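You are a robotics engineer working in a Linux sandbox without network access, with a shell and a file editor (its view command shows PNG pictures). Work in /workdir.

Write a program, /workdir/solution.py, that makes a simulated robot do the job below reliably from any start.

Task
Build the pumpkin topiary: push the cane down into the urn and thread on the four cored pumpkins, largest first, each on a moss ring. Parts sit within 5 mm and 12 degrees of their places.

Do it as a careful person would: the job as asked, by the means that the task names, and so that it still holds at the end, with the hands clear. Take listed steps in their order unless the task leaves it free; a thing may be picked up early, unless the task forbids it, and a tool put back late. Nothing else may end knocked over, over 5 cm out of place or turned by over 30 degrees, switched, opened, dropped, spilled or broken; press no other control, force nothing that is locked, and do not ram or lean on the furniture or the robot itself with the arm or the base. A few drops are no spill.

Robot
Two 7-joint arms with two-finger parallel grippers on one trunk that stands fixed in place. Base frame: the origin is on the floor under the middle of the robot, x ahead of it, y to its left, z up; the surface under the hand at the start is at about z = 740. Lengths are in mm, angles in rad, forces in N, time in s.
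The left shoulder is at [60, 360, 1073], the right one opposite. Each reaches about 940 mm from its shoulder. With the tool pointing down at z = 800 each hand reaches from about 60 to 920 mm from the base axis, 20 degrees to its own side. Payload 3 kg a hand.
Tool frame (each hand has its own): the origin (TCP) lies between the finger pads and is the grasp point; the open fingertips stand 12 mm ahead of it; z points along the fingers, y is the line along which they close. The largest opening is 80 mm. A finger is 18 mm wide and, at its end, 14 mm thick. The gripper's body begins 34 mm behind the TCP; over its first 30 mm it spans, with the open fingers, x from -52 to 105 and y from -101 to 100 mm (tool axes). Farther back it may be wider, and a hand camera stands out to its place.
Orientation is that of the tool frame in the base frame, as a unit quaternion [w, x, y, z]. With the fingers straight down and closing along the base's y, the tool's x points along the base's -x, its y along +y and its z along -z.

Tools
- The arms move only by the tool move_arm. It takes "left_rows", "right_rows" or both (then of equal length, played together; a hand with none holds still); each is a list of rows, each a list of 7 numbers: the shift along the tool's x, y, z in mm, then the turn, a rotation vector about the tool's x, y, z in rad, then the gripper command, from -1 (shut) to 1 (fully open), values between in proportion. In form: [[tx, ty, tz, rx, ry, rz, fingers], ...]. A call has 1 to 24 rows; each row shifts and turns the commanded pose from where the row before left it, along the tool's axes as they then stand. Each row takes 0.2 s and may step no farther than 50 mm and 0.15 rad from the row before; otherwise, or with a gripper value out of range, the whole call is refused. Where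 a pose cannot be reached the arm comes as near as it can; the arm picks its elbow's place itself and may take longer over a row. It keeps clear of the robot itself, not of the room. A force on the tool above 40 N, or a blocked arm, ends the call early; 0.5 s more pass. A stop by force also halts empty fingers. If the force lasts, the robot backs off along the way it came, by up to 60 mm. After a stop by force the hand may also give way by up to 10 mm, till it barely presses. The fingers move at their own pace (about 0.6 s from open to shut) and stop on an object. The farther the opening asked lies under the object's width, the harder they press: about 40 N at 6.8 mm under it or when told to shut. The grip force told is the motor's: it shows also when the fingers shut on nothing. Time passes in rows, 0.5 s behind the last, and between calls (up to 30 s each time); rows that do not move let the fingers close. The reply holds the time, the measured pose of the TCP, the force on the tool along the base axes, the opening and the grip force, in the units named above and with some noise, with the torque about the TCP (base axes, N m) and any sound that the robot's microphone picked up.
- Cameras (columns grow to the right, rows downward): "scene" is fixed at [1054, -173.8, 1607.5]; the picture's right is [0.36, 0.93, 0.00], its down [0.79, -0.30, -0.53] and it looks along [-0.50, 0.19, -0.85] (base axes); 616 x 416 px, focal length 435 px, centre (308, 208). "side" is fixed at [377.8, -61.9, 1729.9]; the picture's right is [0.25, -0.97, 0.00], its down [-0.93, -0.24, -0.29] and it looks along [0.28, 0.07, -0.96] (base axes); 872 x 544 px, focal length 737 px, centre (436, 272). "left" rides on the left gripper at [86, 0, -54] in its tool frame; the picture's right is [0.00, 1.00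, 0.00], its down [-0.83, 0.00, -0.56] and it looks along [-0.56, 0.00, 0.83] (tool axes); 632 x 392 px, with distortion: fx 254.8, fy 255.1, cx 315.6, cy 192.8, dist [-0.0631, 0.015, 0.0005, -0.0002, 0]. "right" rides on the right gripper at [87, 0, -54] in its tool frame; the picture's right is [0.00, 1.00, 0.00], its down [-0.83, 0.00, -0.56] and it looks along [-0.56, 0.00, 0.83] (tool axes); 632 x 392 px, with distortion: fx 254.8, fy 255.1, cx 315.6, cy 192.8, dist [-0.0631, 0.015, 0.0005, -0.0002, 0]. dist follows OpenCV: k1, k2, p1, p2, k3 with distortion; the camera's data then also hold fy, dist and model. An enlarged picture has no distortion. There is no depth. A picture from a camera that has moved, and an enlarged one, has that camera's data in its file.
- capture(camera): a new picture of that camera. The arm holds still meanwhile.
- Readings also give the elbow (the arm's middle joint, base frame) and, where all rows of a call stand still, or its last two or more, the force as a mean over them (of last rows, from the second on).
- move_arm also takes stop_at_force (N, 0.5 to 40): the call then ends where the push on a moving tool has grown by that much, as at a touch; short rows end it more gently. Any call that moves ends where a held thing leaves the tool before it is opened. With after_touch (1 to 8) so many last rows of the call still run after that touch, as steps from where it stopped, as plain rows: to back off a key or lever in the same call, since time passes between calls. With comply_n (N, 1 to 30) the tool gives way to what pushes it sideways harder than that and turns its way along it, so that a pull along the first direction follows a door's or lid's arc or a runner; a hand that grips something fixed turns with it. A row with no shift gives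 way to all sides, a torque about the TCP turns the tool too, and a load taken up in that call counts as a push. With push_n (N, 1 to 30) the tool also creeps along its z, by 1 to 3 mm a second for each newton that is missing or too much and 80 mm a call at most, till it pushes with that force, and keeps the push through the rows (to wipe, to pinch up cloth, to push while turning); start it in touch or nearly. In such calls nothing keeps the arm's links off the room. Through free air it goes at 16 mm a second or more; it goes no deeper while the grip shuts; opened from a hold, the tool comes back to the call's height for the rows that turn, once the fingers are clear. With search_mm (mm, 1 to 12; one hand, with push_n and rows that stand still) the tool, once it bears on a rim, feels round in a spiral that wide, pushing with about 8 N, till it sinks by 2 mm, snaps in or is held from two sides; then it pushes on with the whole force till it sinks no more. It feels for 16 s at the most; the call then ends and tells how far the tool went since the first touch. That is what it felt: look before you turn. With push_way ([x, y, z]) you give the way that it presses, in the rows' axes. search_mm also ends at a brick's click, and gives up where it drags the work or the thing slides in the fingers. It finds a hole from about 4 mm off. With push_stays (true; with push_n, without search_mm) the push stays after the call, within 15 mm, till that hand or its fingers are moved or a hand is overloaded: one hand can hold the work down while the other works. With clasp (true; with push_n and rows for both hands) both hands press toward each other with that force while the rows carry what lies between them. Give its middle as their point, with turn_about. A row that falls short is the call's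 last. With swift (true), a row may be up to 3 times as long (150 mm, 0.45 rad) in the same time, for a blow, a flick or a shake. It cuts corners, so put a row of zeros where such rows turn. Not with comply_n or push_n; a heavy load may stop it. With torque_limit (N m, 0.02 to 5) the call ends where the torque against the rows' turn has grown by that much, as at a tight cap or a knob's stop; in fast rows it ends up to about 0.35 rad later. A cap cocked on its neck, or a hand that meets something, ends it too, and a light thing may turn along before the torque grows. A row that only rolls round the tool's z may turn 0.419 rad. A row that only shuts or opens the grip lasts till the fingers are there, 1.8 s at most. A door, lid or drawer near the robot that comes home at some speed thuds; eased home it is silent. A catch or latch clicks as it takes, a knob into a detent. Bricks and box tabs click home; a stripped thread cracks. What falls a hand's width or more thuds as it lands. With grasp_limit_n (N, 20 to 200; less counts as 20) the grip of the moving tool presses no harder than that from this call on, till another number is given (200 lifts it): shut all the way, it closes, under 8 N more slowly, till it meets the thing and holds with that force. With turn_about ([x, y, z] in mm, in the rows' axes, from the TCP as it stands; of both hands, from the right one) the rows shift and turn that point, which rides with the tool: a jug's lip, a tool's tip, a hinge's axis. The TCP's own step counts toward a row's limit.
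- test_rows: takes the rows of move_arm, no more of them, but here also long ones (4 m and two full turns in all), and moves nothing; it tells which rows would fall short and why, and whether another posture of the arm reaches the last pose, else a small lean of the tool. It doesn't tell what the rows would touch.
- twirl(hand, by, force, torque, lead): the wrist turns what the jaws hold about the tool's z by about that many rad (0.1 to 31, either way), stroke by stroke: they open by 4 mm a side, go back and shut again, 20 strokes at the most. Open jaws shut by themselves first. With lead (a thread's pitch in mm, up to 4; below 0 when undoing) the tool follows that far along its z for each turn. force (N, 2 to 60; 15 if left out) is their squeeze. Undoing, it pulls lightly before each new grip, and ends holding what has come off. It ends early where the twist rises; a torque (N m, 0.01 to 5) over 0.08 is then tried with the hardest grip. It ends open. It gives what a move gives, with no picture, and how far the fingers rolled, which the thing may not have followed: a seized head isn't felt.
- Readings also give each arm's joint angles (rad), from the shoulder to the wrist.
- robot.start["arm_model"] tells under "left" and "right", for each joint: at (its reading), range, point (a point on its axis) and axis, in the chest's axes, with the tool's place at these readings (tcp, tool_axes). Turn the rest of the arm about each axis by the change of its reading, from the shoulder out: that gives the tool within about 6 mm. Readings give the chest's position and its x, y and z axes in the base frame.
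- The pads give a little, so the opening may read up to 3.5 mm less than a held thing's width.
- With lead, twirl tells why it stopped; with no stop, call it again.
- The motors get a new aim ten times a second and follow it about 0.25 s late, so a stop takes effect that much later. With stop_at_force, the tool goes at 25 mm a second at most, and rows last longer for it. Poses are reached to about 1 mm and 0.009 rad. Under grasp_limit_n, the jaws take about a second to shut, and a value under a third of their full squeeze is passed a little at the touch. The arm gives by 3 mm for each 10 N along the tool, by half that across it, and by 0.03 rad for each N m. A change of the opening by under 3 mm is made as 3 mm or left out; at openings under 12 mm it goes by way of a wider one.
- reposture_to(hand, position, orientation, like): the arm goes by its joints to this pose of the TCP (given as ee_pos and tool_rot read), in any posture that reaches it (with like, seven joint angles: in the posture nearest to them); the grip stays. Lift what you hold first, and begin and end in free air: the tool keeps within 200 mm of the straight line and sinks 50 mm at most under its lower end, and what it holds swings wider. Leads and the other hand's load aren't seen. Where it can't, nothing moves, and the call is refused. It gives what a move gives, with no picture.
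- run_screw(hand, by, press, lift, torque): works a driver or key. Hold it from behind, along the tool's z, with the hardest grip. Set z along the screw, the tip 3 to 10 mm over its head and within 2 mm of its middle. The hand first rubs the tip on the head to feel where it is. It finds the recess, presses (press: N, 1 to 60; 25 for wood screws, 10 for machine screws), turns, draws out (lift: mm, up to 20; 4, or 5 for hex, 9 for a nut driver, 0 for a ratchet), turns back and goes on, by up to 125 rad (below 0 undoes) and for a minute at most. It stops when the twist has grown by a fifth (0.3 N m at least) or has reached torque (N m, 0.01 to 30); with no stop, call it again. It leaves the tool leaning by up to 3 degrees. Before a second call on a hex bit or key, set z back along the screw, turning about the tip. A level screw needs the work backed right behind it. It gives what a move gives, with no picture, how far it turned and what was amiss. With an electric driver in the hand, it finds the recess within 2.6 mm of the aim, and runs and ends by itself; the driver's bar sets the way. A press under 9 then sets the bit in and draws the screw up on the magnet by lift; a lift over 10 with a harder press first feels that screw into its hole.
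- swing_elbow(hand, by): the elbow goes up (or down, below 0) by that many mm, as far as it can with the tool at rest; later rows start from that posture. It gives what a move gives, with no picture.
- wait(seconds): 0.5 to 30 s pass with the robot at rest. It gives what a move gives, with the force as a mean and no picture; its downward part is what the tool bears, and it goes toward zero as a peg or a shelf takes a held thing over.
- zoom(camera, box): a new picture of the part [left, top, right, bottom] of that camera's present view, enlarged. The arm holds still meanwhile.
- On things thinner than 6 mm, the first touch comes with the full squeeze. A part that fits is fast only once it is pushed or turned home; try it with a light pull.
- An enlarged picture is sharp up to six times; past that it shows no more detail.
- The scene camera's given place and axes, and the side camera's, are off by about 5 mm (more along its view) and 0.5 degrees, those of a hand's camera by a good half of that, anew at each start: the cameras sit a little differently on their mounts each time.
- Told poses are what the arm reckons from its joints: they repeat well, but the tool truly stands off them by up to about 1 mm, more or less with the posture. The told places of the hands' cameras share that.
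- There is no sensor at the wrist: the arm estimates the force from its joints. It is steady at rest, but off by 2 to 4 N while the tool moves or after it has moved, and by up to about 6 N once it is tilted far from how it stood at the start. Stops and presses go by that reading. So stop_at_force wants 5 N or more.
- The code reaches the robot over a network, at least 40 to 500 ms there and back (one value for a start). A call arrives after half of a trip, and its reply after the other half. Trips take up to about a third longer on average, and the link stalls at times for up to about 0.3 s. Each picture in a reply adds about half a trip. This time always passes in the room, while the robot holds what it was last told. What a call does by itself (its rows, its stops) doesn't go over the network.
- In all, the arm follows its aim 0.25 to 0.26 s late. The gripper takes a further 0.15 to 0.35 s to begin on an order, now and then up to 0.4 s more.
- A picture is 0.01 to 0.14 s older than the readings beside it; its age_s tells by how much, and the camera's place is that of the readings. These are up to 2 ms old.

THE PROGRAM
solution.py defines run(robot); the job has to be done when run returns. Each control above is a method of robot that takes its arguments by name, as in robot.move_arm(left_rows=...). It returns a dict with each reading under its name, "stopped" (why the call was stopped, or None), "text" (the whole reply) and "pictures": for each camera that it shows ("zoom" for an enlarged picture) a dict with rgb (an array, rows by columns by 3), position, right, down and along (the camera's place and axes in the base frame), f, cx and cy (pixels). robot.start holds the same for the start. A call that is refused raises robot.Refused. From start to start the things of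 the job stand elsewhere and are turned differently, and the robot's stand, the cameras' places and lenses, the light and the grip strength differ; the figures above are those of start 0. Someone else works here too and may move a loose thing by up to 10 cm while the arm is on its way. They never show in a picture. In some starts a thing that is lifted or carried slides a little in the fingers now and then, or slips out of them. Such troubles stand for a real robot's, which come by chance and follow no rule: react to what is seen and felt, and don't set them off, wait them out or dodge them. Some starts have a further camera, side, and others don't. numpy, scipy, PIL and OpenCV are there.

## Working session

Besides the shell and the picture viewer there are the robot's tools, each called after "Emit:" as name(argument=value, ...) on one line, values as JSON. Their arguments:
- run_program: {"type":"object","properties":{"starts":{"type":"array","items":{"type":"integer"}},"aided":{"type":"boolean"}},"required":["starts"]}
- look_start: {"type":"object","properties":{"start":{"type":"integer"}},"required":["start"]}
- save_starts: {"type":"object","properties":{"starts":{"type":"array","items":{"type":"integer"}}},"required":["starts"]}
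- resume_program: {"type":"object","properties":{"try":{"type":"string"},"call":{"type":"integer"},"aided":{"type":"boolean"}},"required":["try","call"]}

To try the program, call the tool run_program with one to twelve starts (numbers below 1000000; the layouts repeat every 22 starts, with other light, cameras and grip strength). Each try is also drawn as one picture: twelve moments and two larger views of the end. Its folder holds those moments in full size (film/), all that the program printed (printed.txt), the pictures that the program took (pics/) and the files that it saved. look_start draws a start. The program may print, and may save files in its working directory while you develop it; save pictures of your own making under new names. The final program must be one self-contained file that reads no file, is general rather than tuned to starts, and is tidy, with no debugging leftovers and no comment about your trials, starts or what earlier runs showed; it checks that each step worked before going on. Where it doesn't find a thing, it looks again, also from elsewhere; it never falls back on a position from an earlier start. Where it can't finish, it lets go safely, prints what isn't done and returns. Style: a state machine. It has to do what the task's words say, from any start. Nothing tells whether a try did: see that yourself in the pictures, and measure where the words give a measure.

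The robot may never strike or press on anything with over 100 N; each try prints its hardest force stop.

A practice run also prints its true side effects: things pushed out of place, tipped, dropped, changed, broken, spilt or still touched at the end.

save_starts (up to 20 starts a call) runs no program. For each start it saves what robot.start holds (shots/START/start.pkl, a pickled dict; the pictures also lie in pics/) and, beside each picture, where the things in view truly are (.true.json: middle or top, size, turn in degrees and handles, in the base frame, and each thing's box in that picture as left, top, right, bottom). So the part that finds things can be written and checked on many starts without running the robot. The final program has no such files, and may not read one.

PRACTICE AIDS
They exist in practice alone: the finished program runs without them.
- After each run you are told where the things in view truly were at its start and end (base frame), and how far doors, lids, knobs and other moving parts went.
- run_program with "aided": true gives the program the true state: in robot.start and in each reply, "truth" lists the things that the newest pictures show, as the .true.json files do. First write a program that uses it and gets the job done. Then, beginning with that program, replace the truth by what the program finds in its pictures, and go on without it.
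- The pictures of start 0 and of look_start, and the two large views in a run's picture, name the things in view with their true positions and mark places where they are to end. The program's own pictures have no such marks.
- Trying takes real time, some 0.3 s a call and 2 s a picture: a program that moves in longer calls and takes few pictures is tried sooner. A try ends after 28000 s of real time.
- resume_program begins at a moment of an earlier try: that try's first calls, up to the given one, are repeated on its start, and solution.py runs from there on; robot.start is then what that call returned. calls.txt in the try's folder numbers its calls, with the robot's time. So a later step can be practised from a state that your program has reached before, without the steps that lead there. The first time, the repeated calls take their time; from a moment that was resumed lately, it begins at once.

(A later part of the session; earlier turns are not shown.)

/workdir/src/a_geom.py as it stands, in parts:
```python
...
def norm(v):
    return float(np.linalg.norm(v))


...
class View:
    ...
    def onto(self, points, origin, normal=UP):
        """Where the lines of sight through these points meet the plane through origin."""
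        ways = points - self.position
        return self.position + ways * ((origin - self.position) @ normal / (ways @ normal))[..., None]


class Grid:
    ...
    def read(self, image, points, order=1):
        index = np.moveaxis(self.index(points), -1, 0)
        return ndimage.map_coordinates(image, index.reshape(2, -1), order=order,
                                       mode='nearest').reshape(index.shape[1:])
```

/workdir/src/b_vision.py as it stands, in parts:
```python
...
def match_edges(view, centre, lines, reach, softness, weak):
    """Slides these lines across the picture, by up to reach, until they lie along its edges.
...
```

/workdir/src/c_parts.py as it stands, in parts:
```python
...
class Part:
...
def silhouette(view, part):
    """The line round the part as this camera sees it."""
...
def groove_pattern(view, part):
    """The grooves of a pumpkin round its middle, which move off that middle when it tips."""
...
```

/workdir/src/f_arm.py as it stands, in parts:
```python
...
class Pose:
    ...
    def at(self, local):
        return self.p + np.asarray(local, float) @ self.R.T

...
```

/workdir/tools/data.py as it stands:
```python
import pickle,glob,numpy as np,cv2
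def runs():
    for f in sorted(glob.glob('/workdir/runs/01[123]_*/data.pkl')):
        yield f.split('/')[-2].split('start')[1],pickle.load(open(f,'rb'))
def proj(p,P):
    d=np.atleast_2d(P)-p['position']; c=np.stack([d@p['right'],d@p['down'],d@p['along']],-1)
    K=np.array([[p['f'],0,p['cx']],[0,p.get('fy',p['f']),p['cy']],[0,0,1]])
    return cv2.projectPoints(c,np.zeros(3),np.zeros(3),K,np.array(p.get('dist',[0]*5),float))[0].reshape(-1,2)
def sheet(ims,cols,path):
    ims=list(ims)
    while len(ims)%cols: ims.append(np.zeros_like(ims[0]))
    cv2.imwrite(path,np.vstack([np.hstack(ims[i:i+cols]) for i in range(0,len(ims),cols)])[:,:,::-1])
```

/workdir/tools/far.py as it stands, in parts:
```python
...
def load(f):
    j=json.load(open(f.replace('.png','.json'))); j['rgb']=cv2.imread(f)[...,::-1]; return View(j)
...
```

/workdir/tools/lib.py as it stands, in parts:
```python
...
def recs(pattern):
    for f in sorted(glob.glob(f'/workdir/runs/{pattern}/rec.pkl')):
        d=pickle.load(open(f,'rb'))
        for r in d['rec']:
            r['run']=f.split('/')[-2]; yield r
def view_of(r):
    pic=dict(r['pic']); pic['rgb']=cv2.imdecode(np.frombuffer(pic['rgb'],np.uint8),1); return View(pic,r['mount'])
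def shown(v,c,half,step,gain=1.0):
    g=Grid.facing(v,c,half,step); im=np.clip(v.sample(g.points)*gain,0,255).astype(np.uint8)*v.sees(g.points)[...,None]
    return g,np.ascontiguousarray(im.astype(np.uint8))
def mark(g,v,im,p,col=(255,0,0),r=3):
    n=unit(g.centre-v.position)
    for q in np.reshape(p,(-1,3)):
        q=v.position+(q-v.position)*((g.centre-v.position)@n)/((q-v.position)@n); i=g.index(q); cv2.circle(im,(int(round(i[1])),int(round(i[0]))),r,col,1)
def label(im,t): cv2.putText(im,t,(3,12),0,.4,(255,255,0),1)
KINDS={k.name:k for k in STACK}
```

```bash
cd /workdir && cat tools/falls.py; grep -h "left the tool" -A2 runs/032_start*/log.txt | grep -v "^--" | cut -c1-200 | sed 's/the held thing left the tool; the commanded pose is now the//' ; grep -n "def same_pattern" -B22 -A10 src/*.py; grep -n "def spot_part" -B50 -A25 src/c_parts.py
```

```text
import re,glob,sys,pickle,numpy as np
np.set_printoptions(precision=0,suppress=True,linewidth=200)
N=dict(mo='moss',la='large',me='medium',sm='small',st='stemmed',cane='garden')
for f in sorted(sum((glob.glob(f'/workdir/runs/{r}_*/log.txt') for r in sys.argv[1:]),[])):
    L=open(f).read().split('\n')
    if not any('lost what' in l for l in L): continue
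    d=pickle.load(open(f.replace('log.txt','rec.pkl'),'rb'))
    if not d['truth']: continue
    B=next(r['board'] for r in d['rec'][::-1] if r['board'])[0]
    cur=None; last=None
    for l in L:
        m=re.match(r"(\d+) approach_(part|cane) t=",l)
        if m: cur=(re.search(r"'(mo|la|me|sm|st)'",l) or [0,'cane'])[1]
        m=re.match(r"   call (\d+) (\w+) .*\[([-\d., ]+)\] \[[-\d., ]+\]$",l)
        if m: last=(int(m[1]),np.array(eval(m[3])))
        if 'lost what' in l and last:
            n,p=last; seen=[]
            before=[np.array(t['centre']) for r in d['rec'] if r['n']<n and r['truth'] for t in r['truth'] if t['name'].startswith(N[cur])]
            for r in d['rec']:
                if n<r['n']<n+30 and r['truth']:
                    for t in r['truth']:
                        if t['name'].startswith(N[cur]) and min([np.linalg.norm(b-t['centre']) for b in before]+[99])>3: seen.append(t)
            t=seen[-1] if seen else None
            print(f.split('/')[-2][:12].ljust(12),l.split()[1][:8].ljust(8),cur.ljust(4),'from',p-B,'to',t and np.array(t['centre'])-B,'tilt',t and t.get('tilt'),'went',t and round(np.linalg.norm((p-t['centre'])[:2])))
   call 224 right stopped in row 7 (right hand):  ['heard: thud'] [792.6, -206.1, 1007.5] [-0.9, -1.8, 1.5]
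223 aim_part TROUBLE the right hand lost what it held [] 
225 recover t=394 cpu=0.0 
   call 349 left stopped in row 4 (left hand):   [] [557.8, 165.4, 835.2] [0.6, -1.6, -0.6]
340 pick TROUBLE the left hand lost what it held [] 
350 recover t=626 cpu=0.0 
   call 590 left stopped in row 14 (left hand):  ['heard: thud'] [637.5, 122.2, 1059.5] [1.3, 0.7, 0.1]
588 recover TROUBLE the left hand lost what it held [] 
591 recover t=1026 cpu=0.0 
   call 775 right stopped in row 7 (right hand):  ['heard: thud'] [699.3, -126.1, 978.9] [0.6, -1.6, 0.7]
774 aim_part TROUBLE the right hand lost what it held [] 
776 recover t=1370 cpu=0.0 
   call 277 left stopped in row 4 (left hand):   [] [562.2, 304.7, 834.1] [0.6, 0.5, -1.0]
   call 278 left None ['heard: thud'] [562.2, 304.7, 834.1] [0.7, 0.5, -1.1]
272 pick TROUBLE the left hand lost what it held [] 
   call 191 right stopped in row 4 (right hand):  [] [796.4, -264.3, 832.4] [-1.1, -1.6, -2.3]
183 pick TROUBLE the right hand lost what it held ['0.86@1.6'] 
192 recover t=310 cpu=0.0 
   call 292 left stopped in row 4 (left hand):   [] [756.4, 111.9, 829.8] [2.8, 0.1, -0.5]
282 pick TROUBLE the left hand lost what it held ['0.54@0.7'] 
293 recover t=473 cpu=0.0 
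   call 352 left stopped in row 1 (left hand):   [] [703.1, 118.9, 835.4] [-0.5, -1.7, -0.1]
351 aim_part TROUBLE the left hand lost what it held [] 
353 recover t=571 cpu=0.0 
   call 269 left stopped in row 6 (left hand):   ['heard: thud'] [697.6, 253.7, 956.2] [0.3, -1.5, -2.3]
268 aim_part TROUBLE the left hand lost what it held [] 
270 recover t=436 cpu=0.0 
   call 417 left stopped in row 7 (left hand):   ['heard: thud'] [637.4, 202.1, 981.1] [1.1, -0.4, -2.7]
416 aim_part TROUBLE the left hand lost what it held [] 
418 recover t=666 cpu=0.0 
   call 305 left stopped in row 7 (left hand):   ['heard: thud'] [733.4, 224.0, 979.1] [-2.9, -0.1, -0.7]
304 aim_part TROUBLE the left hand lost what it held [] 
306 recover t=489 cpu=0.0 
   call 248 left stopped in row 4 (left hand):   [] [558.5, 344.0, 832.6] [0.3, 1.2, -0.1]
241 pick TROUBLE the left hand lost what it held [] 
249 recover t=406 cpu=0.0 
   call 268 left stopped in row 4 (left hand):   [] [564.9, 248.9, 834.3] [-2.1, 1.6, -0.1]
259 pick TROUBLE the left hand lost what it held [] 
269 recover t=479 cpu=0.0 
   call 316 left stopped in row 1 (left hand):   [] [731.2, 102.2, 835.1] [1.7, 0.6, 0.1]
315 aim_part TROUBLE the left hand lost what it held [] 
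317 recover t=530 cpu=0.0 
   call 418 right stopped in row 8 (right hand):  ['heard: thud'] [683.8, -98.7, 1014.1] [0.6, 1.9, -0.4]
417 aim_part TROUBLE the right hand lost what it held [] 
419 recover t=688 cpu=0.0 
   call 537 right stopped in row 7 (right hand):  [] [753.4, -268.7, 834.3] [-0.5, 0.5, 0.8]
536 set_down TROUBLE the right hand lost what it held [] 
538 recover t=908 cpu=0.0 
src/c_parts.py-224-    line = silhouette(view, part)
src/c_parts.py-225-    middle, fit = match_edges(view, part.centre, [line], reach, 1.0, 0.04)
src/c_parts.py-226-    inside = np.vstack([middle + share * (line - part.centre) for share in (0.55, 0.8)])
src/c_parts.py-227-    return middle if fit > 0.3 and has_colour(view, inside[view.sees(inside)], part.kind.colour) else None
src/c_parts.py-228-
src/c_parts.py-229-
src/c_parts.py-230-def confirm_part(view, part):
src/c_parts.py-231-    """A point on the line of sight to the middle of this part, if its edges or its outline show it at its place."""
src/c_parts.py-232-    outline = trace_outline(view, part.centre, part.kind.colour)
src/c_parts.py-233-    middles = [spot_part(view, part, 12), outline and outline.middle]
src/c_parts.py-234-    return next((middle for middle in middles if middle is not None and norm(middle - part.centre) < 4), None)
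src/c_parts.py-235-
src/c_parts.py-236-
src/c_parts.py-237-def groove_pattern(view, part):
src/c_parts.py-238-    """The grooves of a pumpkin round its middle, which move off that middle when it tips."""
src/c_parts.py-239-    grid = Grid.facing(view, part.centre, 0.75 * part.kind.radius + 4, 0.4)
src/c_parts.py-240-    bright = log_colours(view.sample(grid.points), 1.5)[0]
src/c_parts.py-241-    inside = np.linalg.norm(grid.points - part.centre, axis=-1) < 0.75 * part.kind.radius
src/c_parts.py-242-    detail = (bright - blur(bright, 5)) * inside
src/c_parts.py-243-    return np.tanh(detail / (1.5 * np.abs(detail[inside]).mean() + 1e-6)).astype(np.float32)
src/c_parts.py-244-
src/c_parts.py-245-
src/c_parts.py:246:def same_pattern(a, b):
src/c_parts.py-247-    """Whether two patterns of a held part are alike and lie at the same place."""
src/c_parts.py-248-    _, fit, _, place = cv2.minMaxLoc(cv2.matchTemplate(a, b[10:-10, 10:-10], cv2.TM_CCOEFF_NORMED))
src/c_parts.py-249-    return fit > 0.5 and 0.4 * norm(np.subtract(place, 10)) < 2.2
172-            misses.append(min(np.cross(stem - eye, unit(outline.stem - eye)), key=norm) / 1.5)
173-    return np.concatenate(misses)
174-
175-
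176-def solve(misses, first):
177-    """The parameters with the least robust sum of squared misses, and that sum."""
178-    fit = optimize.least_squares(misses, first, loss='soft_l1', max_nfev=25, xtol=1e-4, ftol=1e-4)
179-    return fit.x, 2 * fit.cost
180-
181-
182-def fit_part(outlines, colour, board):
183-    """The part that these outlines from different places show, or None."""
184-    middle = crossing([o.view.position for o in outlines], [o.middle - o.view.position for o in outlines])
185-    leans = [np.zeros(2)] + [20 * level(way)[:2] for way in range(0, 360, 90)]
186-    fits = []
187-    for kind in dict.fromkeys(k for k in STACK if k.colour == colour):
188-        for side in (1,) if kind is RING else (1, -1):
189-            doubt = 0.0 if side > 0 else 3.0
190-            for lean in leans:
191-                def pose(x):
192-                    return x[:3], side * unit(np.r_[x[3:] / 20, 1.0])
193-                x, cost = solve(lambda x: shape_misses(outlines, kind, *pose(x)), np.r_[middle, lean])
194-                fits.append((cost + doubt + 8.0, Part(kind, *pose(x))))
195-            inset = board.inset(middle)
196-            if inset > 2 or inset < -0.7 * kind.radius:
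197-                z = (BOARD_Z if inset > 0 else TABLE_Z) + kind.half
198-                x, cost = solve(lambda x: np.r_[shape_misses(outlines, kind, x, side * UP), (x[2] - z) / 0.6], middle)
199-                fits.append((cost + doubt, Part(kind, at_height(x, z), side * UP, True)))
200-    cost, part = min(fits, key=lambda fit: fit[0])
201-    return part if cost < 22 * len(outlines) and TABLE_Z < part.centre[2] < CANE_TOP_Z else None
202-
203-
204-def silhouette(view, part):
205-    """The line round the part as this camera sees it."""
206-    angles = np.linspace(0, 2 * np.pi, 181)
207-    axes = Grid.facing(view, part.centre, 1, 1).axes
208-    out, round_ = (np.c_[np.cos(a), np.sin(a)] @ axes for a in (angles, angles + np.pi / 2))
209-    reach = ndimage.gaussian_filter1d(part.kind.extent(out @ part.axis), 3, mode='wrap') - 0.5 * (part.kind is not RING)
210-    reach /= np.sqrt(1 - (reach / norm(part.centre - view.position)) ** 2)
211-    return part.centre + reach[:, None] * out + np.gradient(reach, angles)[:, None] * round_
212-
213-
214-def has_colour(view, points, colour):
215-    """Whether most of these points have the colour in the picture."""
216-    _, redness, yellowness = log_colours(view.sample(points[None]), 0.1)
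217-    if colour == 'white':
218-        return ((np.abs(redness - 0.1) < 0.2) & (yellowness < 0.42)).mean() > 0.6
219-    return colour_share(colour, redness, yellowness).mean() > 0.6
220-
221-
222:def spot_part(view, part, reach):
223-    """A point on the line of sight to the middle of this part, if it is within reach of its place."""
224-    line = silhouette(view, part)
225-    middle, fit = match_edges(view, part.centre, [line], reach, 1.0, 0.04)
226-    inside = np.vstack([middle + share * (line - part.centre) for share in (0.55, 0.8)])
227-    return middle if fit > 0.3 and has_colour(view, inside[view.sees(inside)], part.kind.colour) else None
228-
229-
230-def confirm_part(view, part):
231-    """A point on the line of sight to the middle of this part, if its edges or its outline show it at its place."""
232-    outline = trace_outline(view, part.centre, part.kind.colour)
233-    middles = [spot_part(view, part, 12), outline and outline.middle]
234-    return next((middle for middle in middles if middle is not None and norm(middle - part.centre) < 4), None)
235-
236-
237-def groove_pattern(view, part):
238-    """The grooves of a pumpkin round its middle, which move off that middle when it tips."""
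239-    grid = Grid.facing(view, part.centre, 0.75 * part.kind.radius + 4, 0.4)
240-    bright = log_colours(view.sample(grid.points), 1.5)[0]
241-    inside = np.linalg.norm(grid.points - part.centre, axis=-1) < 0.75 * part.kind.radius
242-    detail = (bright - blur(bright, 5)) * inside
243-    return np.tanh(detail / (1.5 * np.abs(detail[inside]).mean() + 1e-6)).astype(np.float32)
244-
245-
246-def same_pattern(a, b):
247-    """Whether two patterns of a held part are alike and lie at the same place."""
```

```bash
cd /workdir && cat tools/lib.py; sed -n 1,100p src/b_vision.py; sed -n 1,172p src/c_parts.py
```

```text
import glob,sys,pickle
sys.path.insert(0,'/workdir/tools')
for _f in sorted(glob.glob('/workdir/src/[a-z]_*.py')): exec(compile(open(_f).read(),_f,'exec'))
from data import runs,sheet
def recs(pattern):
    for f in sorted(glob.glob(f'/workdir/runs/{pattern}/rec.pkl')):
        d=pickle.load(open(f,'rb'))
        for r in d['rec']:
            r['run']=f.split('/')[-2]; yield r
def view_of(r):
    pic=dict(r['pic']); pic['rgb']=cv2.imdecode(np.frombuffer(pic['rgb'],np.uint8),1); return View(pic,r['mount'])
def shown(v,c,half,step,gain=1.0):
    g=Grid.facing(v,c,half,step); im=np.clip(v.sample(g.points)*gain,0,255).astype(np.uint8)*v.sees(g.points)[...,None]
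    return g,np.ascontiguousarray(im.astype(np.uint8))
def mark(g,v,im,p,col=(255,0,0),r=3):
    n=unit(g.centre-v.position)
    for q in np.reshape(p,(-1,3)):
        q=v.position+(q-v.position)*((g.centre-v.position)@n)/((q-v.position)@n); i=g.index(q); cv2.circle(im,(int(round(i[1])),int(round(i[0]))),r,col,1)
def label(im,t): cv2.putText(im,t,(3,12),0,.4,(255,255,0),1)
KINDS={k.name:k for k in STACK}
# ---------------------------------------------------------------------------------------------
# Colours and edges; the urn's hole, and the hand cameras' mounts from it
# ---------------------------------------------------------------------------------------------

def blur(image, sigma):
    return cv2.GaussianBlur(image.astype(np.float32), (0, 0), sigma)


def log_colours(rgb, sigma):
    """Brightness, redness (red over green) and yellowness (green over blue), as logarithms."""
    red, green, blue = np.moveaxis(np.log(blur(rgb, sigma) + 4.0), -1, 0)
    return (red + green + blue) / 3, red - green, green - blue


def circle(centre, radius, axis=UP, angles=np.linspace(0, 360, 73)):
    return centre + radius * np.array([level(angle) for angle in angles]) @ tilting(axis).T


def match_edges(view, centre, lines, reach, softness, weak):
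    """Slides these lines across the picture, by up to reach, until they lie along its edges.

    Returns a point on the line of sight to where centre is then, and how well they fit (up to 1).
    Edges are blurred by softness, and count half where the colours change by weak in a millimetre.
    """
    size = max(np.linalg.norm(line - centre, axis=1).max() for line in lines)
    grid = Grid.facing(view, centre, size + reach + 3 * softness, softness / 2)
    seen = cv2.erode(view.sees(grid.points).astype(np.uint8), np.ones((9, 9)))
    slopes = [np.gradient(image, grid.step) for image in log_colours(view.sample(grid.points), 2.0)]
    field = sum((down + 1j * across) ** 2 for down, across in slopes)
    field *= seen / (np.abs(field) + weak ** 2)
    template, length = np.zeros(grid.shape, complex), 0.0
    for line in lines:
        index = grid.index(view.onto(line, centre, np.cross(*grid.axes)))
        steps = np.diff(index, axis=0) @ [1, 1j]
        np.add.at(template, tuple(np.round((index[1:] + index[:-1]) / 2).astype(int).T), -steps ** 2 / np.abs(steps))
        length += np.abs(steps).sum()
    fit = blur(signal.correlate(field, template / length, 'same', 'fft').real, 1.0)
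    fit[np.linalg.norm(grid.points - centre, axis=-1) > reach] = 0
    return grid.point(np.unravel_index(fit.argmax(), grid.shape)), fit.max()


def find_hole(view, guess):
    """The middle of the dark hole in the foam near guess, or None."""
    grid = Grid(at_height(guess, HOLE_Z), 26, 0.25)
    green = blur(view.sample(grid.points)[..., 1], 1.0)
    foam = np.median(green)
    labels, _ = ndimage.label(green < 0.5 * (foam + green.min()))
    for label in np.argsort(-np.bincount(labels.ravel())[1:])[:3] + 1:
        inside = np.argwhere(labels == label)
        spread = np.sqrt(np.linalg.eigvalsh(np.cov(inside.T))) * 4 * grid.step if len(inside) > 9 else [0]
        centre = grid.point(inside.mean(0))
        if 7 < min(spread) and max(spread) < 11.5 and green.min() < 0.6 * foam and view.sees(centre, 8):
            return centre
    return None


def find_rim(view, guess, reach):
    """The middle of the urn's rim within reach of guess, or None."""
    guess = at_height(guess, URN_RIM_Z)
    middle, fit = match_edges(view, guess, [circle(guess, FOAM_RADIUS)], reach, 0.6, 0.04)
    return view.onto(middle, guess) if fit > 0.35 else None


def fit_mount(sightings, known=None):
    """The mount correction and the hole's place from (uncorrected view, hole seen) pairs.

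    known is the hole's place by the other camera. Also returns the largest miss of a line of sight, in mm.
    """
    def misses(x):
        out = []
        for view, seen in sightings:
            moved = View(view.picture, x[:6])
            ray = unit(moved.axes @ view.axes.T @ (seen - view.position))
            out.append(np.cross(x[6:] - moved.position, ray))
        return np.array(out)

    def residuals(x):
        astray = x[8] - HOLE_Z if known is None else x[6:] - known
        return np.r_[misses(x).ravel() / 0.3, x[:3] / [2, 2, 4], x[3:6] / 0.0035, astray / 0.7]

    first = np.r_[np.zeros(6), np.median([seen for _, seen in sightings], axis=0)]
    x = optimize.least_squares(residuals, first, x_scale=[1] * 3 + [0.003] * 3 + [1] * 3).x
    return x[:6], x[6:], np.linalg.norm(misses(x), axis=1).max()


# ---------------------------------------------------------------------------------------------
# Rings and pumpkins in close-up pictures
# ---------------------------------------------------------------------------------------------

@dataclass(frozen=True)
class Kind:
    name: str
    colour: str
    radius: float
    half: float              # half the body's height
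    top: float = 0.0         # from the middle up to the bore's mouth, or to the stem
    bottom: float = 0.0      # from the middle down to the bore's mouth

    def extent(self, along):
        """How far the body reaches from its middle in a direction with this cosine to its axis."""
        along = np.minimum(np.abs(along), 1.0)
        return ((self.radius * np.sqrt(1 - along ** 2)) ** 1.55 + (self.half * along) ** 1.55) ** (1 / 1.55)


RING = Kind('moss ring', 'green', 23.0, 7.5)
LARGE = Kind('large pumpkin', 'orange', 29.0, 19.5, 12.6, 18.0)
MEDIUM = Kind('medium pumpkin', 'white', 26.0, 17.5, 11.0, 16.2)
SMALL = Kind('small pumpkin', 'orange', 22.5, 15.5, 9.2, 14.2)
STEMMED = Kind('stemmed pumpkin', 'white', 19.6, 14.0, 12.5, 13.0)
STACK = (RING, LARGE, RING, MEDIUM, RING, SMALL, RING, STEMMED)


def ramp(x, low, high):
    return np.clip((x - low) / (high - low), 0, 1)


def disc(radius):
    return cv2.getStructuringElement(cv2.MORPH_ELLIPSE, (2 * round(radius) + 1,) * 2)


def colour_share(colour, redness, yellowness):
    """How surely each pixel has the colour of the moss or of the orange pumpkins."""
    if colour == 'green':
        return ramp(yellowness, 0.52, 0.82) * ramp(redness, 0.25, 0.1)
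    return ramp(yellowness, 0.5, 0.85) * ramp(redness, 0.22, 0.4)


def groove_share(grid, bright, redness, yellowness):
    """Thin dark lines on a pale ground: what tells a white pumpkin from the board."""
    vivid = colour_share('green', redness, yellowness) + colour_share('orange', redness, yellowness) > 0.5
    vivid = cv2.morphologyEx(vivid.astype(np.uint8), cv2.MORPH_OPEN, disc(2 / grid.step))
    lines = cv2.morphologyEx(bright, cv2.MORPH_BLACKHAT, disc(2 / grid.step))
    pale = (cv2.dilate(vivid, disc(3 / grid.step)) == 0) & (bright + lines > np.median(bright) - 0.5)
    return ramp(lines, 0.06, 0.16) * pale


def closed_path(gain):
    """The smooth closed path with the most gain through a table of angles by radii."""
    count, radii = gain.shape
    jumps = np.arange(-3, 4)
    reach = np.clip(np.arange(radii)[:, None] + jumps, 0, radii - 1)
    total, came = np.zeros(radii), []
    for i in range(2 * count):
        options = total[reach] - 0.035 * jumps ** 2
        came.append(reach[np.arange(radii), options.argmax(1)])
        total = options.max(1) + gain[i % count]
    path = [total.argmax()]
    for step in came[:0:-1]:
        path.append(step[path[-1]])
    return np.roll(path[::-1][count // 2:count // 2 + count], count // 2)


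def biggest_spot(grid, mask, radius, least, most):
    """The middle of the largest blob that a disc of this radius fits into, if its area is within these bounds."""
    labels, _ = ndimage.label(cv2.morphologyEx(mask.astype(np.uint8), cv2.MORPH_OPEN, disc(radius / grid.step)))
    areas = np.r_[0, np.bincount(labels.ravel())[1:]] * grid.step ** 2
    return grid.points[labels == areas.argmax()].mean(0) if least < areas.max() < most else None


def find_marks(grid, colours, inside, white):
    """Where a pumpkin shows the mouth of its bore, and its stem; None for what does not show.

    A bore that goes right through is black. The stemmed pumpkin's is brown, and its stem is olive.
    """
    bright, redness, yellowness = (image - np.median(image[inside]) for image in colours)
    dark = -bright - (2 * redness + yellowness) / 3
    mouth = biggest_spot(grid, inside & (dark > 0.65), 2.0, 35, 130)
    if mouth is not None and grid.read(blur(dark, 1.5 / grid.step), mouth) > 0.95:
        return mouth, None
    if not white:
        return None, None
    around = cv2.dilate(inside.astype(np.uint8), disc(14 / grid.step)) > 0
    olive = (yellowness - redness > 0.18) & (redness > 0) & (yellowness < 0.5) & (dark < 0.8)
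    stem = biggest_spot(grid, around & olive, 1.6, 22, 300)
    mouth = biggest_spot(grid, inside & ~olive & (yellowness > 0.13) & (dark > 0.25), 1.6, 20, 130)
    return None if mouth is None or (stem is not None and norm(stem - mouth) < 18) else mouth, stem


@dataclass
class Outline:
    """A part as one picture shows it."""
    view: View
    middle: np.ndarray       # a point on the line of sight through the outline's middle
    normals: np.ndarray      # of planes through the camera that touch the outline
    hole: np.ndarray = None  # a point on the line of sight to the bore's mouth
    stem: np.ndarray = None  # the same for the stem


def trace_outline(view, guess, colour, least=0.8):
    """The outline of the part of this colour nearest to guess, if at least this share of it shows."""
    grid = Grid.facing(view, guess, 56, 0.4)
    bright, redness, yellowness = log_colours(view.sample(grid.points), 1.0)
    white = colour == 'white'
    body = groove_share(grid, bright, redness, yellowness) if white else colour_share(colour, redness, yellowness)
    shade = (bright - blur(bright, 5)) / 0.2 if white else body
    off = np.linalg.norm(grid.points - guess, axis=-1)
    weight = blur(body * view.sees(grid.points, 1), 13 / grid.step) * np.exp(-(off / 60) ** 2)
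    middle = np.array(np.unravel_index(weight.argmax(), grid.shape), float)

    slope = np.gradient(blur(shade, 0.7))
    grooves = cv2.dilate(body, disc(1 / grid.step)) * white
    angles = np.linspace(0, 2 * np.pi, 96, endpoint=False)
    ways = np.stack([np.cos(angles), np.sin(angles)], -1)
    radii = np.arange(12 if white else 6, 37, grid.step)
    for _ in range(3):
        index = middle + ways[:, None] * radii[:, None] / grid.step
        outward = sum(ndimage.map_coordinates(s, np.moveaxis(index, -1, 0), order=1) * w[:, None]
                      for s, w in zip(slope, ways.T))
        edge = np.tanh((np.abs(outward) if white else -outward) / 0.15)
        gain = edge * (1 - 0.3 * ndimage.map_coordinates(grooves, np.moveaxis(index, -1, 0), order=1))
        path = np.arange(len(ways)), closed_path(gain * np.sqrt(radii / 20))
        line = index[path]
        middle = (line.max(0) + line.min(0)) / 2
    inside = cv2.fillPoly(np.zeros(grid.shape, np.uint8), [line[:, ::-1].round().astype(np.int32)], 1)
    inside = cv2.erode(inside, disc(1.5 / grid.step)) > 0
    seen = view.sees(grid.point(line), 3)
    if ((edge[path] > 0.3) & seen).mean() < least or body[inside].mean() < (0.04 if white else 0.6):
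        return None

    farthest = (line @ ways[::3].T).argmax(0)
    ways, touching = ways[::3][seen[farthest]], grid.point(line[farthest[seen[farthest]]])
    normals = unit(np.cross(ways[:, ::-1] * [-1, 1] @ grid.axes, touching - view.position))
    normals *= np.sign((normals * (ways @ grid.axes)).sum(1))[:, None]
    marks = () if colour == 'green' else find_marks(grid, (bright, redness, yellowness), inside, white)
    return Outline(view, grid.point(middle), normals, *marks)


@dataclass(eq=False)
class Part:
    kind: Kind
    centre: np.ndarray
    axis: np.ndarray         # from its bottom to its top
    flat: bool = False       # it lies level on the board or on the table
    measured: bool = True    # its pose comes from close-ups, not only from a wide picture

    @property
    def ready(self):
        return self.flat and self.axis[2] > 0

    @property
    def top(self):
        return self.centre[2] + self.kind.extent(self.axis[2]) + (10 if self.kind is STEMMED else 2)


def shape_misses(outlines, kind, centre, axis):
    """By how much a part in this pose misses what the pictures show, in units of their noise."""
    misses = []
    for outline in outlines:
        eye = outline.view.position
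        misses.append((outline.normals @ (eye - centre) - kind.extent(outline.normals @ axis)) / 1.5)
        shows_top = axis @ (eye - centre) > 0
        if outline.hole is not None:
            mouth = centre + axis * (kind.top if shows_top and kind is not STEMMED else -kind.bottom)
            misses.append(np.cross(mouth - eye, unit(outline.hole - eye)) / 0.6)
        if outline.stem is not None:
            stem = centre + np.linspace(kind.top, kind.top + 9, 10)[:, None] * axis
            misses.append(min(np.cross(stem - eye, unit(outline.stem - eye)), key=norm) / 1.5)
```

```bash
cd /workdir && cat > tools/tipv.py <<'E'
exec(open('/workdir/tools/lib.py').read())
ims=[]
for r in recs(sys.argv[1]):
    if 'look_at_part' in r['caller']:
        L=r['loads'][r['side']=='right']
        if L[0]!=sys.argv[2]: continue
        v=view_of(r); P=Pose(L[3],L[4]); part=Part(KINDS[L[0]],P.at(L[1]),L[4]@L[2])
        g,im=shown(v,part.centre,45,.33); m,f=match_edges(v,part.centre,[silhouette(v,part)],8,1.0,.04)
        mark(g,v,im,silhouette(v,part)[::6],(0,0,255),1); mark(g,v,im,silhouette(v,part)[::6]+m-part.centre,(255,0,0),1); mark(g,v,im,m)
        label(im,f"{r['n']} {r['state']} {f:.2f}@{norm(m-part.centre):.1f}"); ims.append(im)
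H=min(i.shape[0] for i in ims); ims=[i[:H,:H] for i in ims[:12]]
while len(ims)%4: ims.append(ims[0]*0)
cv2.imwrite('/workdir/view/a.png',np.vstack([np.hstack(ims[i:i+4]) for i in range(0,len(ims),4)])[...,::-1])
E
python3 tools/tipv.py 032_start2002 "medium pumpkin"; sed -n 122,140p runs/032_start2002/log.txt | cut -c1-250
```

```text
584 aim_part TROUBLE the medium pumpkin has tipped in the fingers ['0.93@0.9', '0.48@3.5', 'pat0.86@2.8'] 
   call 590 left stopped in row 14 (left hand): the held thing left the tool; the commanded pose is now the ['heard: thud'] [637.5, 122.2, 1059.5] [1.3, 0.7, 0.1]
588 recover TROUBLE the left hand lost what it held [] 
591 recover t=1026 cpu=0.0 
591 check_stack t=1043 cpu=0.3 (('', []), ['0.14@9.5', '0.15@7.6', '0.06@10.0'])
599 take_stock t=1061 cpu=4.1 (([('mo', ([ 594.1, -240.6,  759.5]), True), ('mo', ([ 718.9, -139.3,  759.5]), True), ('st', ([824. , -99.9, 766. ]), True), ('sm', ([ 659.5, -180.6,  767.5]), True), ('me', ([678.8,  84. , 767. ]), False), ('st', ([796
618 choose t=1061 cpu=0.0 
618 examine t=1075 cpu=0.4 ('me', ([678.8,  84. , 767. ]), '->', 'me', ([679.2,  85.5, 769.5]), 180, True)
623 choose t=1075 cpu=0.0 
623 examine t=1097 cpu=1.1 ('st', ([796.5, 383.5, 767. ]), '->', 'me', ([679.2,  85.5, 769.5]), 180, True)
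632 choose t=1097 cpu=0.0 
632 examine t=1122 cpu=0.9 ('me', ([651.2, 391.4, 767. ]), '->', 'me', ([679.2,  85.5, 769.5]), 180, True)
645 choose t=1122 cpu=0.1 
645 plan_move t=1122 cpu=0.1 
645 approach_part t=1132 cpu=0.2 ((('me', ([678.9,  85.1, 769.5])), 'left', 'lean', -180, 'held', ([-0.,  0.,  2.]), 'yaw', -39), ['0.49@0.5'])
649 pick t=1142 cpu=0.0 (51.0, ([-0.1,  0. ,  2. ]), ([ 0. ,  0.1, 57.3]), 'foot', ([678.9,  85.2, 866.3]))
656 turn_over t=1186 cpu=5.2 ('', ['0.51@1.8'])
673 set_down t=1201 cpu=0.2 
679 choose t=1201 cpu=0.0 
```

View /workdir/view/a.png

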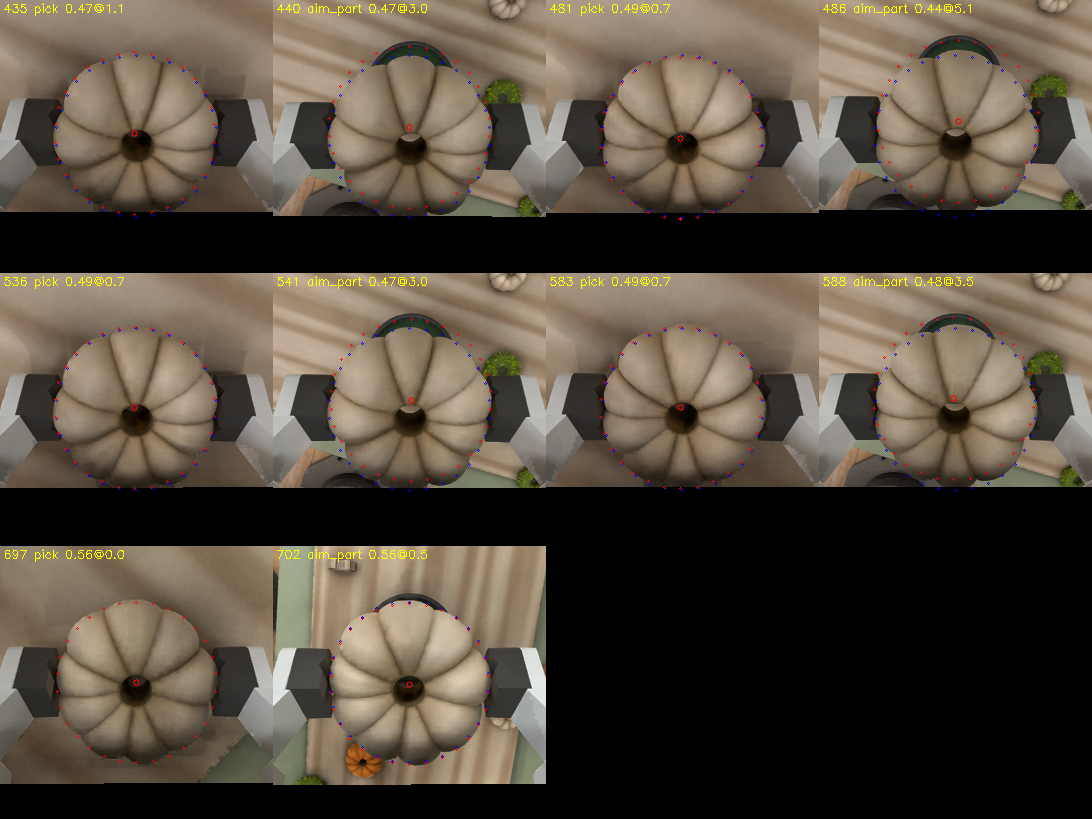

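```bash
cd /workdir && cat > tools/tipall.py <<'E'
exec(open('/workdir/tools/lib.py').read())
def pat(a,b):
    _, fit, _, place = cv2.minMaxLoc(cv2.matchTemplate(a, b[10:-10, 10:-10], cv2.TM_CCOEFF_NORMED)); return fit, 0.4*norm(np.subtract(place,10))
out=[]; ims=[]
for pattern in sys.argv[1:]:
  prev={}
  for r in recs(pattern):
    if 'look_at_part' not in r['caller']: continue
    L=r['loads'][r['side']=='right']; v=view_of(r); P=Pose(L[3],L[4]); part=Part(KINDS[L[0]],P.at(L[1]),L[4]@L[2])
    m,f=match_edges(v,part.centre,[silhouette(v,part)],8,1.0,.04); new=Part(part.kind,v.onto(m,part.centre),part.axis)
    key=(r['run'],r['side']); g=groove_pattern(v,new)
    if r['state']=='aim_part' and key in prev and prev[key][0]==L[0]:
        old=pat(prev[key][1],groove_pattern(v,part)); nw=pat(prev[key][1],g); tilt=None
        if r['truth']:
            t=min((t for t in r['truth'] if 'centre' in t),key=lambda t:norm(np.array(t['centre'])-part.centre)); tilt=t.get('tilt'),(np.array(t['centre'])-part.centre).round(1).tolist()
        out.append((r['run'],r['n'],L[0][:6],round(f,2),round(norm(m-part.centre),1),'old %.2f@%.1f'%old,'new %.2f@%.1f'%nw,tilt,old,nw))
    prev[key]=(L[0],g)
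pickle.dump(out,open('/tmp/tipall.pkl','wb'))
for ring in (0,1):
    sel=[o for o in out if (o[2]=='moss r')==ring]
    calm=[o for o in sel if o[8][0]>.6 and o[8][1]<1.3 and o[4]<2]
    print('ring' if ring else 'pumpkin',len(sel),'calm',len(calm),'old fit pct',np.percentile([o[8][0] for o in calm],[0,5,50]).round(2),'off',np.percentile([o[8][1] for o in calm],[50,95,100]).round(1),'sil',np.percentile([o[4] for o in calm],[50,95,100]))
    for o in sel:
        if o not in calm: print(*o[:8])
E
python3 tools/tipall.py '024*' '025*' '026*' '027*' '028*' '032*' 2>&1 | tail -90
```

```text
027_start280 351 medium 0.4 4.1 old 0.81@2.0 new 0.78@2.0 (1, [0.0, 0.1, -9.5])
028_start245 486 stemme 0.62 0.7 old 0.86@1.4 new 0.88@0.6 (1, [-0.3, -0.2, 4.7])
032_start2002 440 medium 0.47 3.0 old 0.91@0.0 new 0.85@3.2 None
032_start2002 486 medium 0.44 5.1 old 0.90@0.6 new 0.82@4.2 None
032_start2002 541 medium 0.47 3.0 old 0.91@0.4 new 0.85@2.8 None
032_start2002 588 medium 0.48 3.5 old 0.89@0.9 new 0.86@2.8 None
032_start2003 302 medium 0.46 2.1 old 0.91@0.4 new 0.88@2.2 None
032_start2006 233 large  0.83 1.8 old 0.86@1.4 new 0.88@0.4 None
032_start2008 255 medium 0.47 3.0 old 0.84@2.0 new 0.85@2.0 None
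032_start2042 609 stemme 0.51 0.7 old 0.44@1.1 new 0.45@0.4 None
ring 190 calm 111 old fit pct [0.6  0.62 0.7 ] off [0.4 0.9 1.3] sil [1.  1.6 1.8]
024_start11 204 moss r 0.72 1.0 old 0.55@0.4 new 0.54@0.4 (0, [0.5, 0.7, 0.3])
024_start11 257 moss r 0.7 1.8 old 0.58@0.9 new 0.57@1.3 (0, [-0.7, 0.1, 0.3])
024_start11 329 moss r 0.63 1.1 old 0.38@1.1 new 0.39@0.4 (0, [-1.0, 0.2, 0.6])
024_start15 186 moss r 0.69 1.1 old 0.58@0.4 new 0.57@0.6 (1, [-0.7, 0.2, 0.4])
024_start15 263 moss r 0.71 1.8 old 0.51@0.8 new 0.50@1.1 (1, [-0.3, -0.1, 0.3])
024_start15 315 moss r 0.69 2.5 old 0.57@1.2 new 0.57@1.2 (0, [-0.8, -1.7, 0.5])
024_start20 298 moss r 0.68 1.1 old 0.58@0.9 new 0.60@0.0 (0, [-0.1, -0.0, 0.4])
024_start21 175 moss r 0.69 1.5 old 0.41@0.0 new 0.38@1.2 (1, [-0.4, 0.3, 0.2])
024_start21 309 moss r 0.74 1.6 old 0.42@0.8 new 0.42@0.6 (1, [-0.0, -0.1, -1.5])
024_start21 426 moss r 0.72 0.7 old 0.25@1.7 new 0.25@2.6 (0, [-0.3, 0.9, 1.0])
024_start21 490 moss r 0.74 1.1 old 0.52@0.4 new 0.51@0.6 (3, [-1.3, 0.8, -0.3])
024_start5 219 moss r 0.77 1.6 old 0.51@0.8 new 0.50@0.6 (0, [-1.2, -0.8, 0.2])
024_start5 273 moss r 0.72 1.1 old 0.48@0.0 new 0.46@0.9 (0, [0.0, -0.6, 0.6])
024_start7 168 moss r 0.67 1.6 old 0.60@0.6 new 0.58@1.1 (0, [-0.5, -1.7, 0.4])
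024_start9 428 moss r 0.69 1.6 old 0.48@0.8 new 0.47@0.9 (0, [-0.6, -1.1, 0.8])
025_start220 194 moss r 0.75 0.7 old 0.54@0.6 new 0.54@0.4 (0, [0.0, -0.4, 0.7])
025_start220 382 moss r 0.65 2.5 old 0.57@1.2 new 0.54@1.8 (0, [0.1, -0.7, -5.4])
025_start221 433 moss r 0.74 1.4 old 0.54@0.8 new 0.54@1.3 (0, [0.6, 0.2, -0.0])
025_start223 172 moss r 0.73 1.6 old 0.20@0.6 new 0.21@0.6 (2, [-0.3, -0.9, 0.1])
025_start223 226 moss r 0.67 0.7 old 0.59@0.9 new 0.59@0.9 (0, [-0.0, -0.1, 0.4])
025_start223 302 moss r 0.72 1.6 old 0.30@0.4 new 0.28@2.2 (0, [0.0, -0.5, 0.8])
025_start223 420 moss r 0.78 3.5 old 0.18@2.4 new 0.17@1.8 (0, [0.0, -2.9, 0.9])
025_start224 170 moss r 0.76 0.5 old 0.58@0.4 new 0.57@0.6 (0, [-0.6, -0.8, 0.6])
025_start224 263 moss r 0.75 3.5 old 0.23@4.0 new 0.26@1.3 (0, [-0.3, -2.0, -0.0])
025_start228 160 moss r 0.77 1.1 old 0.48@0.6 new 0.47@0.8 (0, [-1.3, 0.1, 1.3])
025_start228 220 moss r 0.72 1.1 old 0.46@0.4 new 0.44@0.8 (0, [0.4, -0.2, 0.1])
025_start228 331 moss r 0.69 2.7 old 0.44@1.6 new 0.44@1.1 (2, [-0.1, -0.9, -0.8])
025_start228 405 moss r 0.72 1.1 old 0.53@0.6 new 0.50@0.4 (0, [0.5, 0.1, -0.0])
025_start230 164 moss r 0.7 1.1 old 0.48@0.4 new 0.46@1.1 (0, [-0.7, -0.1, 0.5])
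025_start230 264 moss r 0.73 0.5 old 0.41@0.0 new 0.40@0.9 (0, [0.6, -0.3, -0.5])
025_start230 337 moss r 0.71 2.5 old 0.56@1.3 new 0.55@1.3 (0, [-0.4, -0.9, 0.0])
025_start232 185 moss r 0.75 1.0 old 0.59@0.0 new 0.57@0.8 (0, [-1.2, -0.0, 1.5])
025_start232 241 moss r 0.7 2.1 old 0.45@0.9 new 0.44@1.4 (0, [0.3, -0.8, 0.5])
025_start232 364 moss r 0.7 1.8 old 0.59@0.6 new 0.58@1.3 (0, [-0.7, -0.8, -0.2])
025_start234 368 moss r 0.72 2.0 old 0.83@1.2 new 0.84@0.8 (0, [0.0, 0.4, -0.1])
025_start236 337 moss r 0.81 0.7 old 0.49@0.6 new 0.50@0.0 (0, [0.3, 1.0, 0.9])
025_start236 394 moss r 0.74 2.0 old 0.69@0.4 new 0.66@1.6 (0, [0.0, -0.8, 0.5])
025_start237 232 moss r 0.71 1.4 old 0.48@0.6 new 0.49@0.9 (0, [-0.1, -0.3, 0.4])
025_start237 345 moss r 0.65 2.5 old 0.59@0.9 new 0.55@1.7 (1, [0.1, 0.7, -2.8])
025_start237 395 moss r 0.68 0.7 old 0.41@0.0 new 0.40@0.9 (0, [-0.4, -0.0, 0.4])
025_start237 454 moss r 0.68 0.7 old 0.54@1.1 new 0.55@1.3 (1, [-0.0, 1.4, -0.7])
025_start238 221 moss r 0.72 4.0 old 0.23@4.0 new 0.21@0.8 (1, [-0.4, -2.8, 0.0])
025_start238 404 moss r 0.7 2.5 old 0.42@2.0 new 0.40@0.6 (2, [-0.4, 1.0, -1.6])
026_start253 259 moss r 0.74 2.5 old 0.16@4.1 new 0.16@1.1 (1, [-0.8, -1.3, 0.7])
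026_start253 312 moss r 0.69 1.8 old 0.59@0.6 new 0.58@1.3 (1, [-1.2, -0.3, 0.5])
026_start253 569 moss r 0.7 2.1 old 0.72@0.9 new 0.70@1.3 (0, [-0.2, 0.6, -0.3])
026_start257 496 moss r 0.78 2.0 old 0.56@1.3 new 0.57@0.6 (0, [0.3, 0.6, 0.8])
026_start261 214 moss r 0.78 1.6 old 0.59@0.4 new 0.57@0.9 (0, [-1.2, -0.1, 0.1])
026_start261 271 moss r 0.77 6.5 old 0.13@2.2 new 0.26@2.5 (3, [-1.9, -4.7, -0.7])
027_start265 258 moss r 0.77 0.5 old 0.58@0.0 new 0.57@0.8 (1, [0.5, -0.1, 0.9])
027_start268 227 moss r 0.73 2.5 old 0.51@1.6 new 0.51@0.9 (1, [-0.8, 1.3, -1.1])
027_start274 395 moss r 0.7 1.6 old 0.58@1.1 new 0.61@0.4 (0, [-0.5, 0.0, 0.2])
027_start278 249 moss r 0.69 0.7 old 0.54@0.4 new 0.52@0.9 (0, [0.3, -0.1, 0.7])
027_start278 378 moss r 0.74 1.5 old 0.56@0.0 new 0.54@1.2 (0, [0.2, -0.9, -0.2])
027_start280 323 moss r 0.75 0.7 old 0.56@0.8 new 0.57@0.4 (0, [0.2, -0.9, 1.0])
027_start282 364 moss r 0.72 0.5 old 0.39@1.4 new 0.40@1.1 (1, [0.2, -1.4, 1.3])
027_start282 472 moss r 0.68 1.1 old 0.40@1.1 new 0.40@1.6 (0, [0.5, -0.9, -0.3])
027_start282 544 moss r 0.75 0.5 old 0.48@0.4 new 0.47@0.6 (0, [-1.0, -0.4, 0.3])
028_start250 238 moss r 0.66 1.1 old 0.57@0.0 new 0.54@0.9 (0, [-0.1, 0.5, -0.1])
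028_start250 296 moss r 0.73 1.4 old 0.45@0.6 new 0.45@0.9 (0, [-1.6, -0.1, 0.8])
028_start250 391 moss r 0.76 1.1 old 0.40@0.9 new 0.42@0.6 (0, [-1.4, -0.0, 0.2])
028_start250 494 moss r 0.71 1.0 old 0.51@0.0 new 0.48@0.8 (0, [0.1, 1.0, 0.4])
028_start263 225 moss r 0.74 1.6 old 0.54@1.3 new 0.58@0.4 (0, [-0.2, -1.1, 0.1])
028_start263 335 moss r 0.76 1.1 old 0.52@0.0 new 0.48@0.9 (1, [0.2, -0.4, 0.6])
028_start274 350 moss r 0.71 0.5 old 0.59@0.0 new 0.58@0.4 (0, [0.5, -0.1, 0.6])
032_start2002 201 moss r 0.68 1.6 old 0.62@1.6 new 0.65@0.4 None
032_start2002 730 moss r 0.72 0.7 old 0.49@0.9 new 0.51@0.0 None
032_start2002 816 moss r 0.69 0.7 old 0.56@0.4 new 0.54@0.9 None
032_start2004 168 moss r 0.74 3.0 old 0.30@2.0 new 0.31@1.1 None
032_start2004 223 moss r 0.74 2.5 old 0.15@1.8 new 0.16@1.4 None
032_start2007 162 moss r 0.69 0.7 old 0.53@0.4 new 0.53@0.4 None
032_start2007 220 moss r 0.73 2.0 old 0.43@1.6 new 0.45@0.0 None
032_start2007 317 moss r 0.75 1.0 old 0.51@0.6 new 0.50@0.6 None
032_start2007 459 moss r 0.72 0.7 old 0.20@2.9 new 0.20@3.4 None
032_start2010 228 moss r 0.7 2.1 old 0.58@0.9 new 0.58@0.8 None
032_start2010 433 moss r 0.72 1.6 old 0.56@0.9 new 0.54@1.2 None
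032_start2011 246 moss r 0.67 2.1 old 0.17@4.0 new 0.17@1.6 None
032_start2011 381 moss r 0.68 1.6 old 0.49@0.4 new 0.48@0.9 None
032_start2011 454 moss r 0.74 1.1 old 0.22@1.6 new 0.23@2.5 None
```

```bash
cd /workdir && python3 - <<'E'
import pickle,numpy as np
out=pickle.load(open('/tmp/tipall.pkl','rb'))
sel=[o for o in out if o[2]!='moss r']
calm=[o for o in sel if o[8][0]>.6 and o[8][1]<1.3 and o[4]<2]
print(len(sel),len(calm),np.percentile([o[8][0] for o in calm],[0,5,50]).round(2),np.percentile([o[8][1] for o in calm],[50,95,100]).round(1),np.percentile([o[4] for o in calm],[50,95,100]))
for o in sel:
    if o not in calm or (o[7] and (o[7][0] or 0)>4): print(*o[:8])
E
```

```text
198 166 [0.62 0.69 0.87] [0.6 1.2 1.3] [0.7   1.475 1.8  ]
024_start15 289 medium 0.57 1.4 old 0.89@1.4 new 0.92@0.0 (1, [-1.0, 0.6, -0.6])
024_start20 212 large  0.83 2.5 old 0.50@3.6 new 0.52@1.4 (1, [0.6, 2.1, -0.3])
024_start20 355 small  0.85 1.1 old 0.67@1.4 new 0.70@0.4 (2, [0.3, 0.3, -0.2])
024_start21 461 small  0.83 1.1 old 0.58@1.4 new 0.60@0.9 (2, [-1.2, -0.2, 0.4])
024_start21 522 stemme 0.64 1.8 old 0.76@1.4 new 0.80@0.0 (1, [-1.0, -0.6, 4.9])
025_start221 231 large  0.81 2.1 old 0.76@2.0 new 0.78@0.4 (1, [0.3, 2.2, 0.9])
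025_start221 308 medium 0.53 4.0 old 0.74@1.4 new 0.72@3.0 (1, [-0.7, 0.1, 0.2])
025_start221 461 small  0.81 2.0 old 0.72@1.3 new 0.73@0.6 (0, [-0.0, 1.0, 0.7])
025_start223 328 small  0.85 0.5 old 0.60@0.6 new 0.60@0.4 (1, [-0.5, -0.3, 0.1])
025_start223 502 stemme 0.59 0.7 old 0.52@1.4 new 0.52@0.8 (1, [-0.0, -0.9, 4.3])
025_start224 353 small  0.83 2.1 old 0.76@1.7 new 0.80@0.0 (0, [-0.7, -0.2, -0.4])
025_start232 271 medium 0.48 3.5 old 0.79@2.0 new 0.80@2.3 (4, [-0.8, -1.3, -1.8])
025_start232 497 stemme 0.59 0.7 old 0.36@1.8 new 0.37@1.3 (1, [-0.5, 0.2, 5.0])
025_start233 395 stemme 0.59 1.4 old 0.86@1.4 new 0.90@0.0 (1, [0.9, 0.3, 5.6])
025_start237 260 large  0.8 1.1 old 0.86@1.6 new 0.88@0.8 (0, [-0.0, 0.7, -0.9])
025_start238 251 large  0.57 1.0 old 0.68@2.8 new 0.66@3.6 (0, [-0.6, 0.6, -8.1])
026_start257 352 large  0.78 1.5 old 0.71@2.0 new 0.74@0.4 (1, [1.0, 1.0, 0.1])
026_start261 337 medium 0.68 0.7 old 0.64@2.2 new 0.64@2.0 (4, [-0.6, -0.5, 0.6])
027_start265 359 medium 0.65 2.1 old 0.66@2.2 new 0.70@0.4 (1, [0.2, 1.2, 0.0])
027_start265 416 small  0.83 1.1 old 0.69@1.4 new 0.70@0.6 (1, [0.6, 0.3, 0.0])
027_start268 254 large  0.82 1.6 old 0.85@1.6 new 0.88@0.0 (0, [-0.6, 0.9, 0.3])
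027_start268 464 small  0.81 2.1 old 0.69@1.3 new 0.72@0.9 (1, [-1.0, -0.2, 0.4])
027_start280 351 medium 0.4 4.1 old 0.81@2.0 new 0.78@2.0 (1, [0.0, 0.1, -9.5])
028_start245 486 stemme 0.62 0.7 old 0.86@1.4 new 0.88@0.6 (1, [-0.3, -0.2, 4.7])
032_start2002 440 medium 0.47 3.0 old 0.91@0.0 new 0.85@3.2 None
032_start2002 486 medium 0.44 5.1 old 0.90@0.6 new 0.82@4.2 None
032_start2002 541 medium 0.47 3.0 old 0.91@0.4 new 0.85@2.8 None
032_start2002 588 medium 0.48 3.5 old 0.89@0.9 new 0.86@2.8 None
032_start2003 302 medium 0.46 2.1 old 0.91@0.4 new 0.88@2.2 None
032_start2006 233 large  0.83 1.8 old 0.86@1.4 new 0.88@0.4 None
032_start2008 255 medium 0.47 3.0 old 0.84@2.0 new 0.85@2.0 None
032_start2042 609 stemme 0.51 0.7 old 0.44@1.1 new 0.45@0.4 None
```

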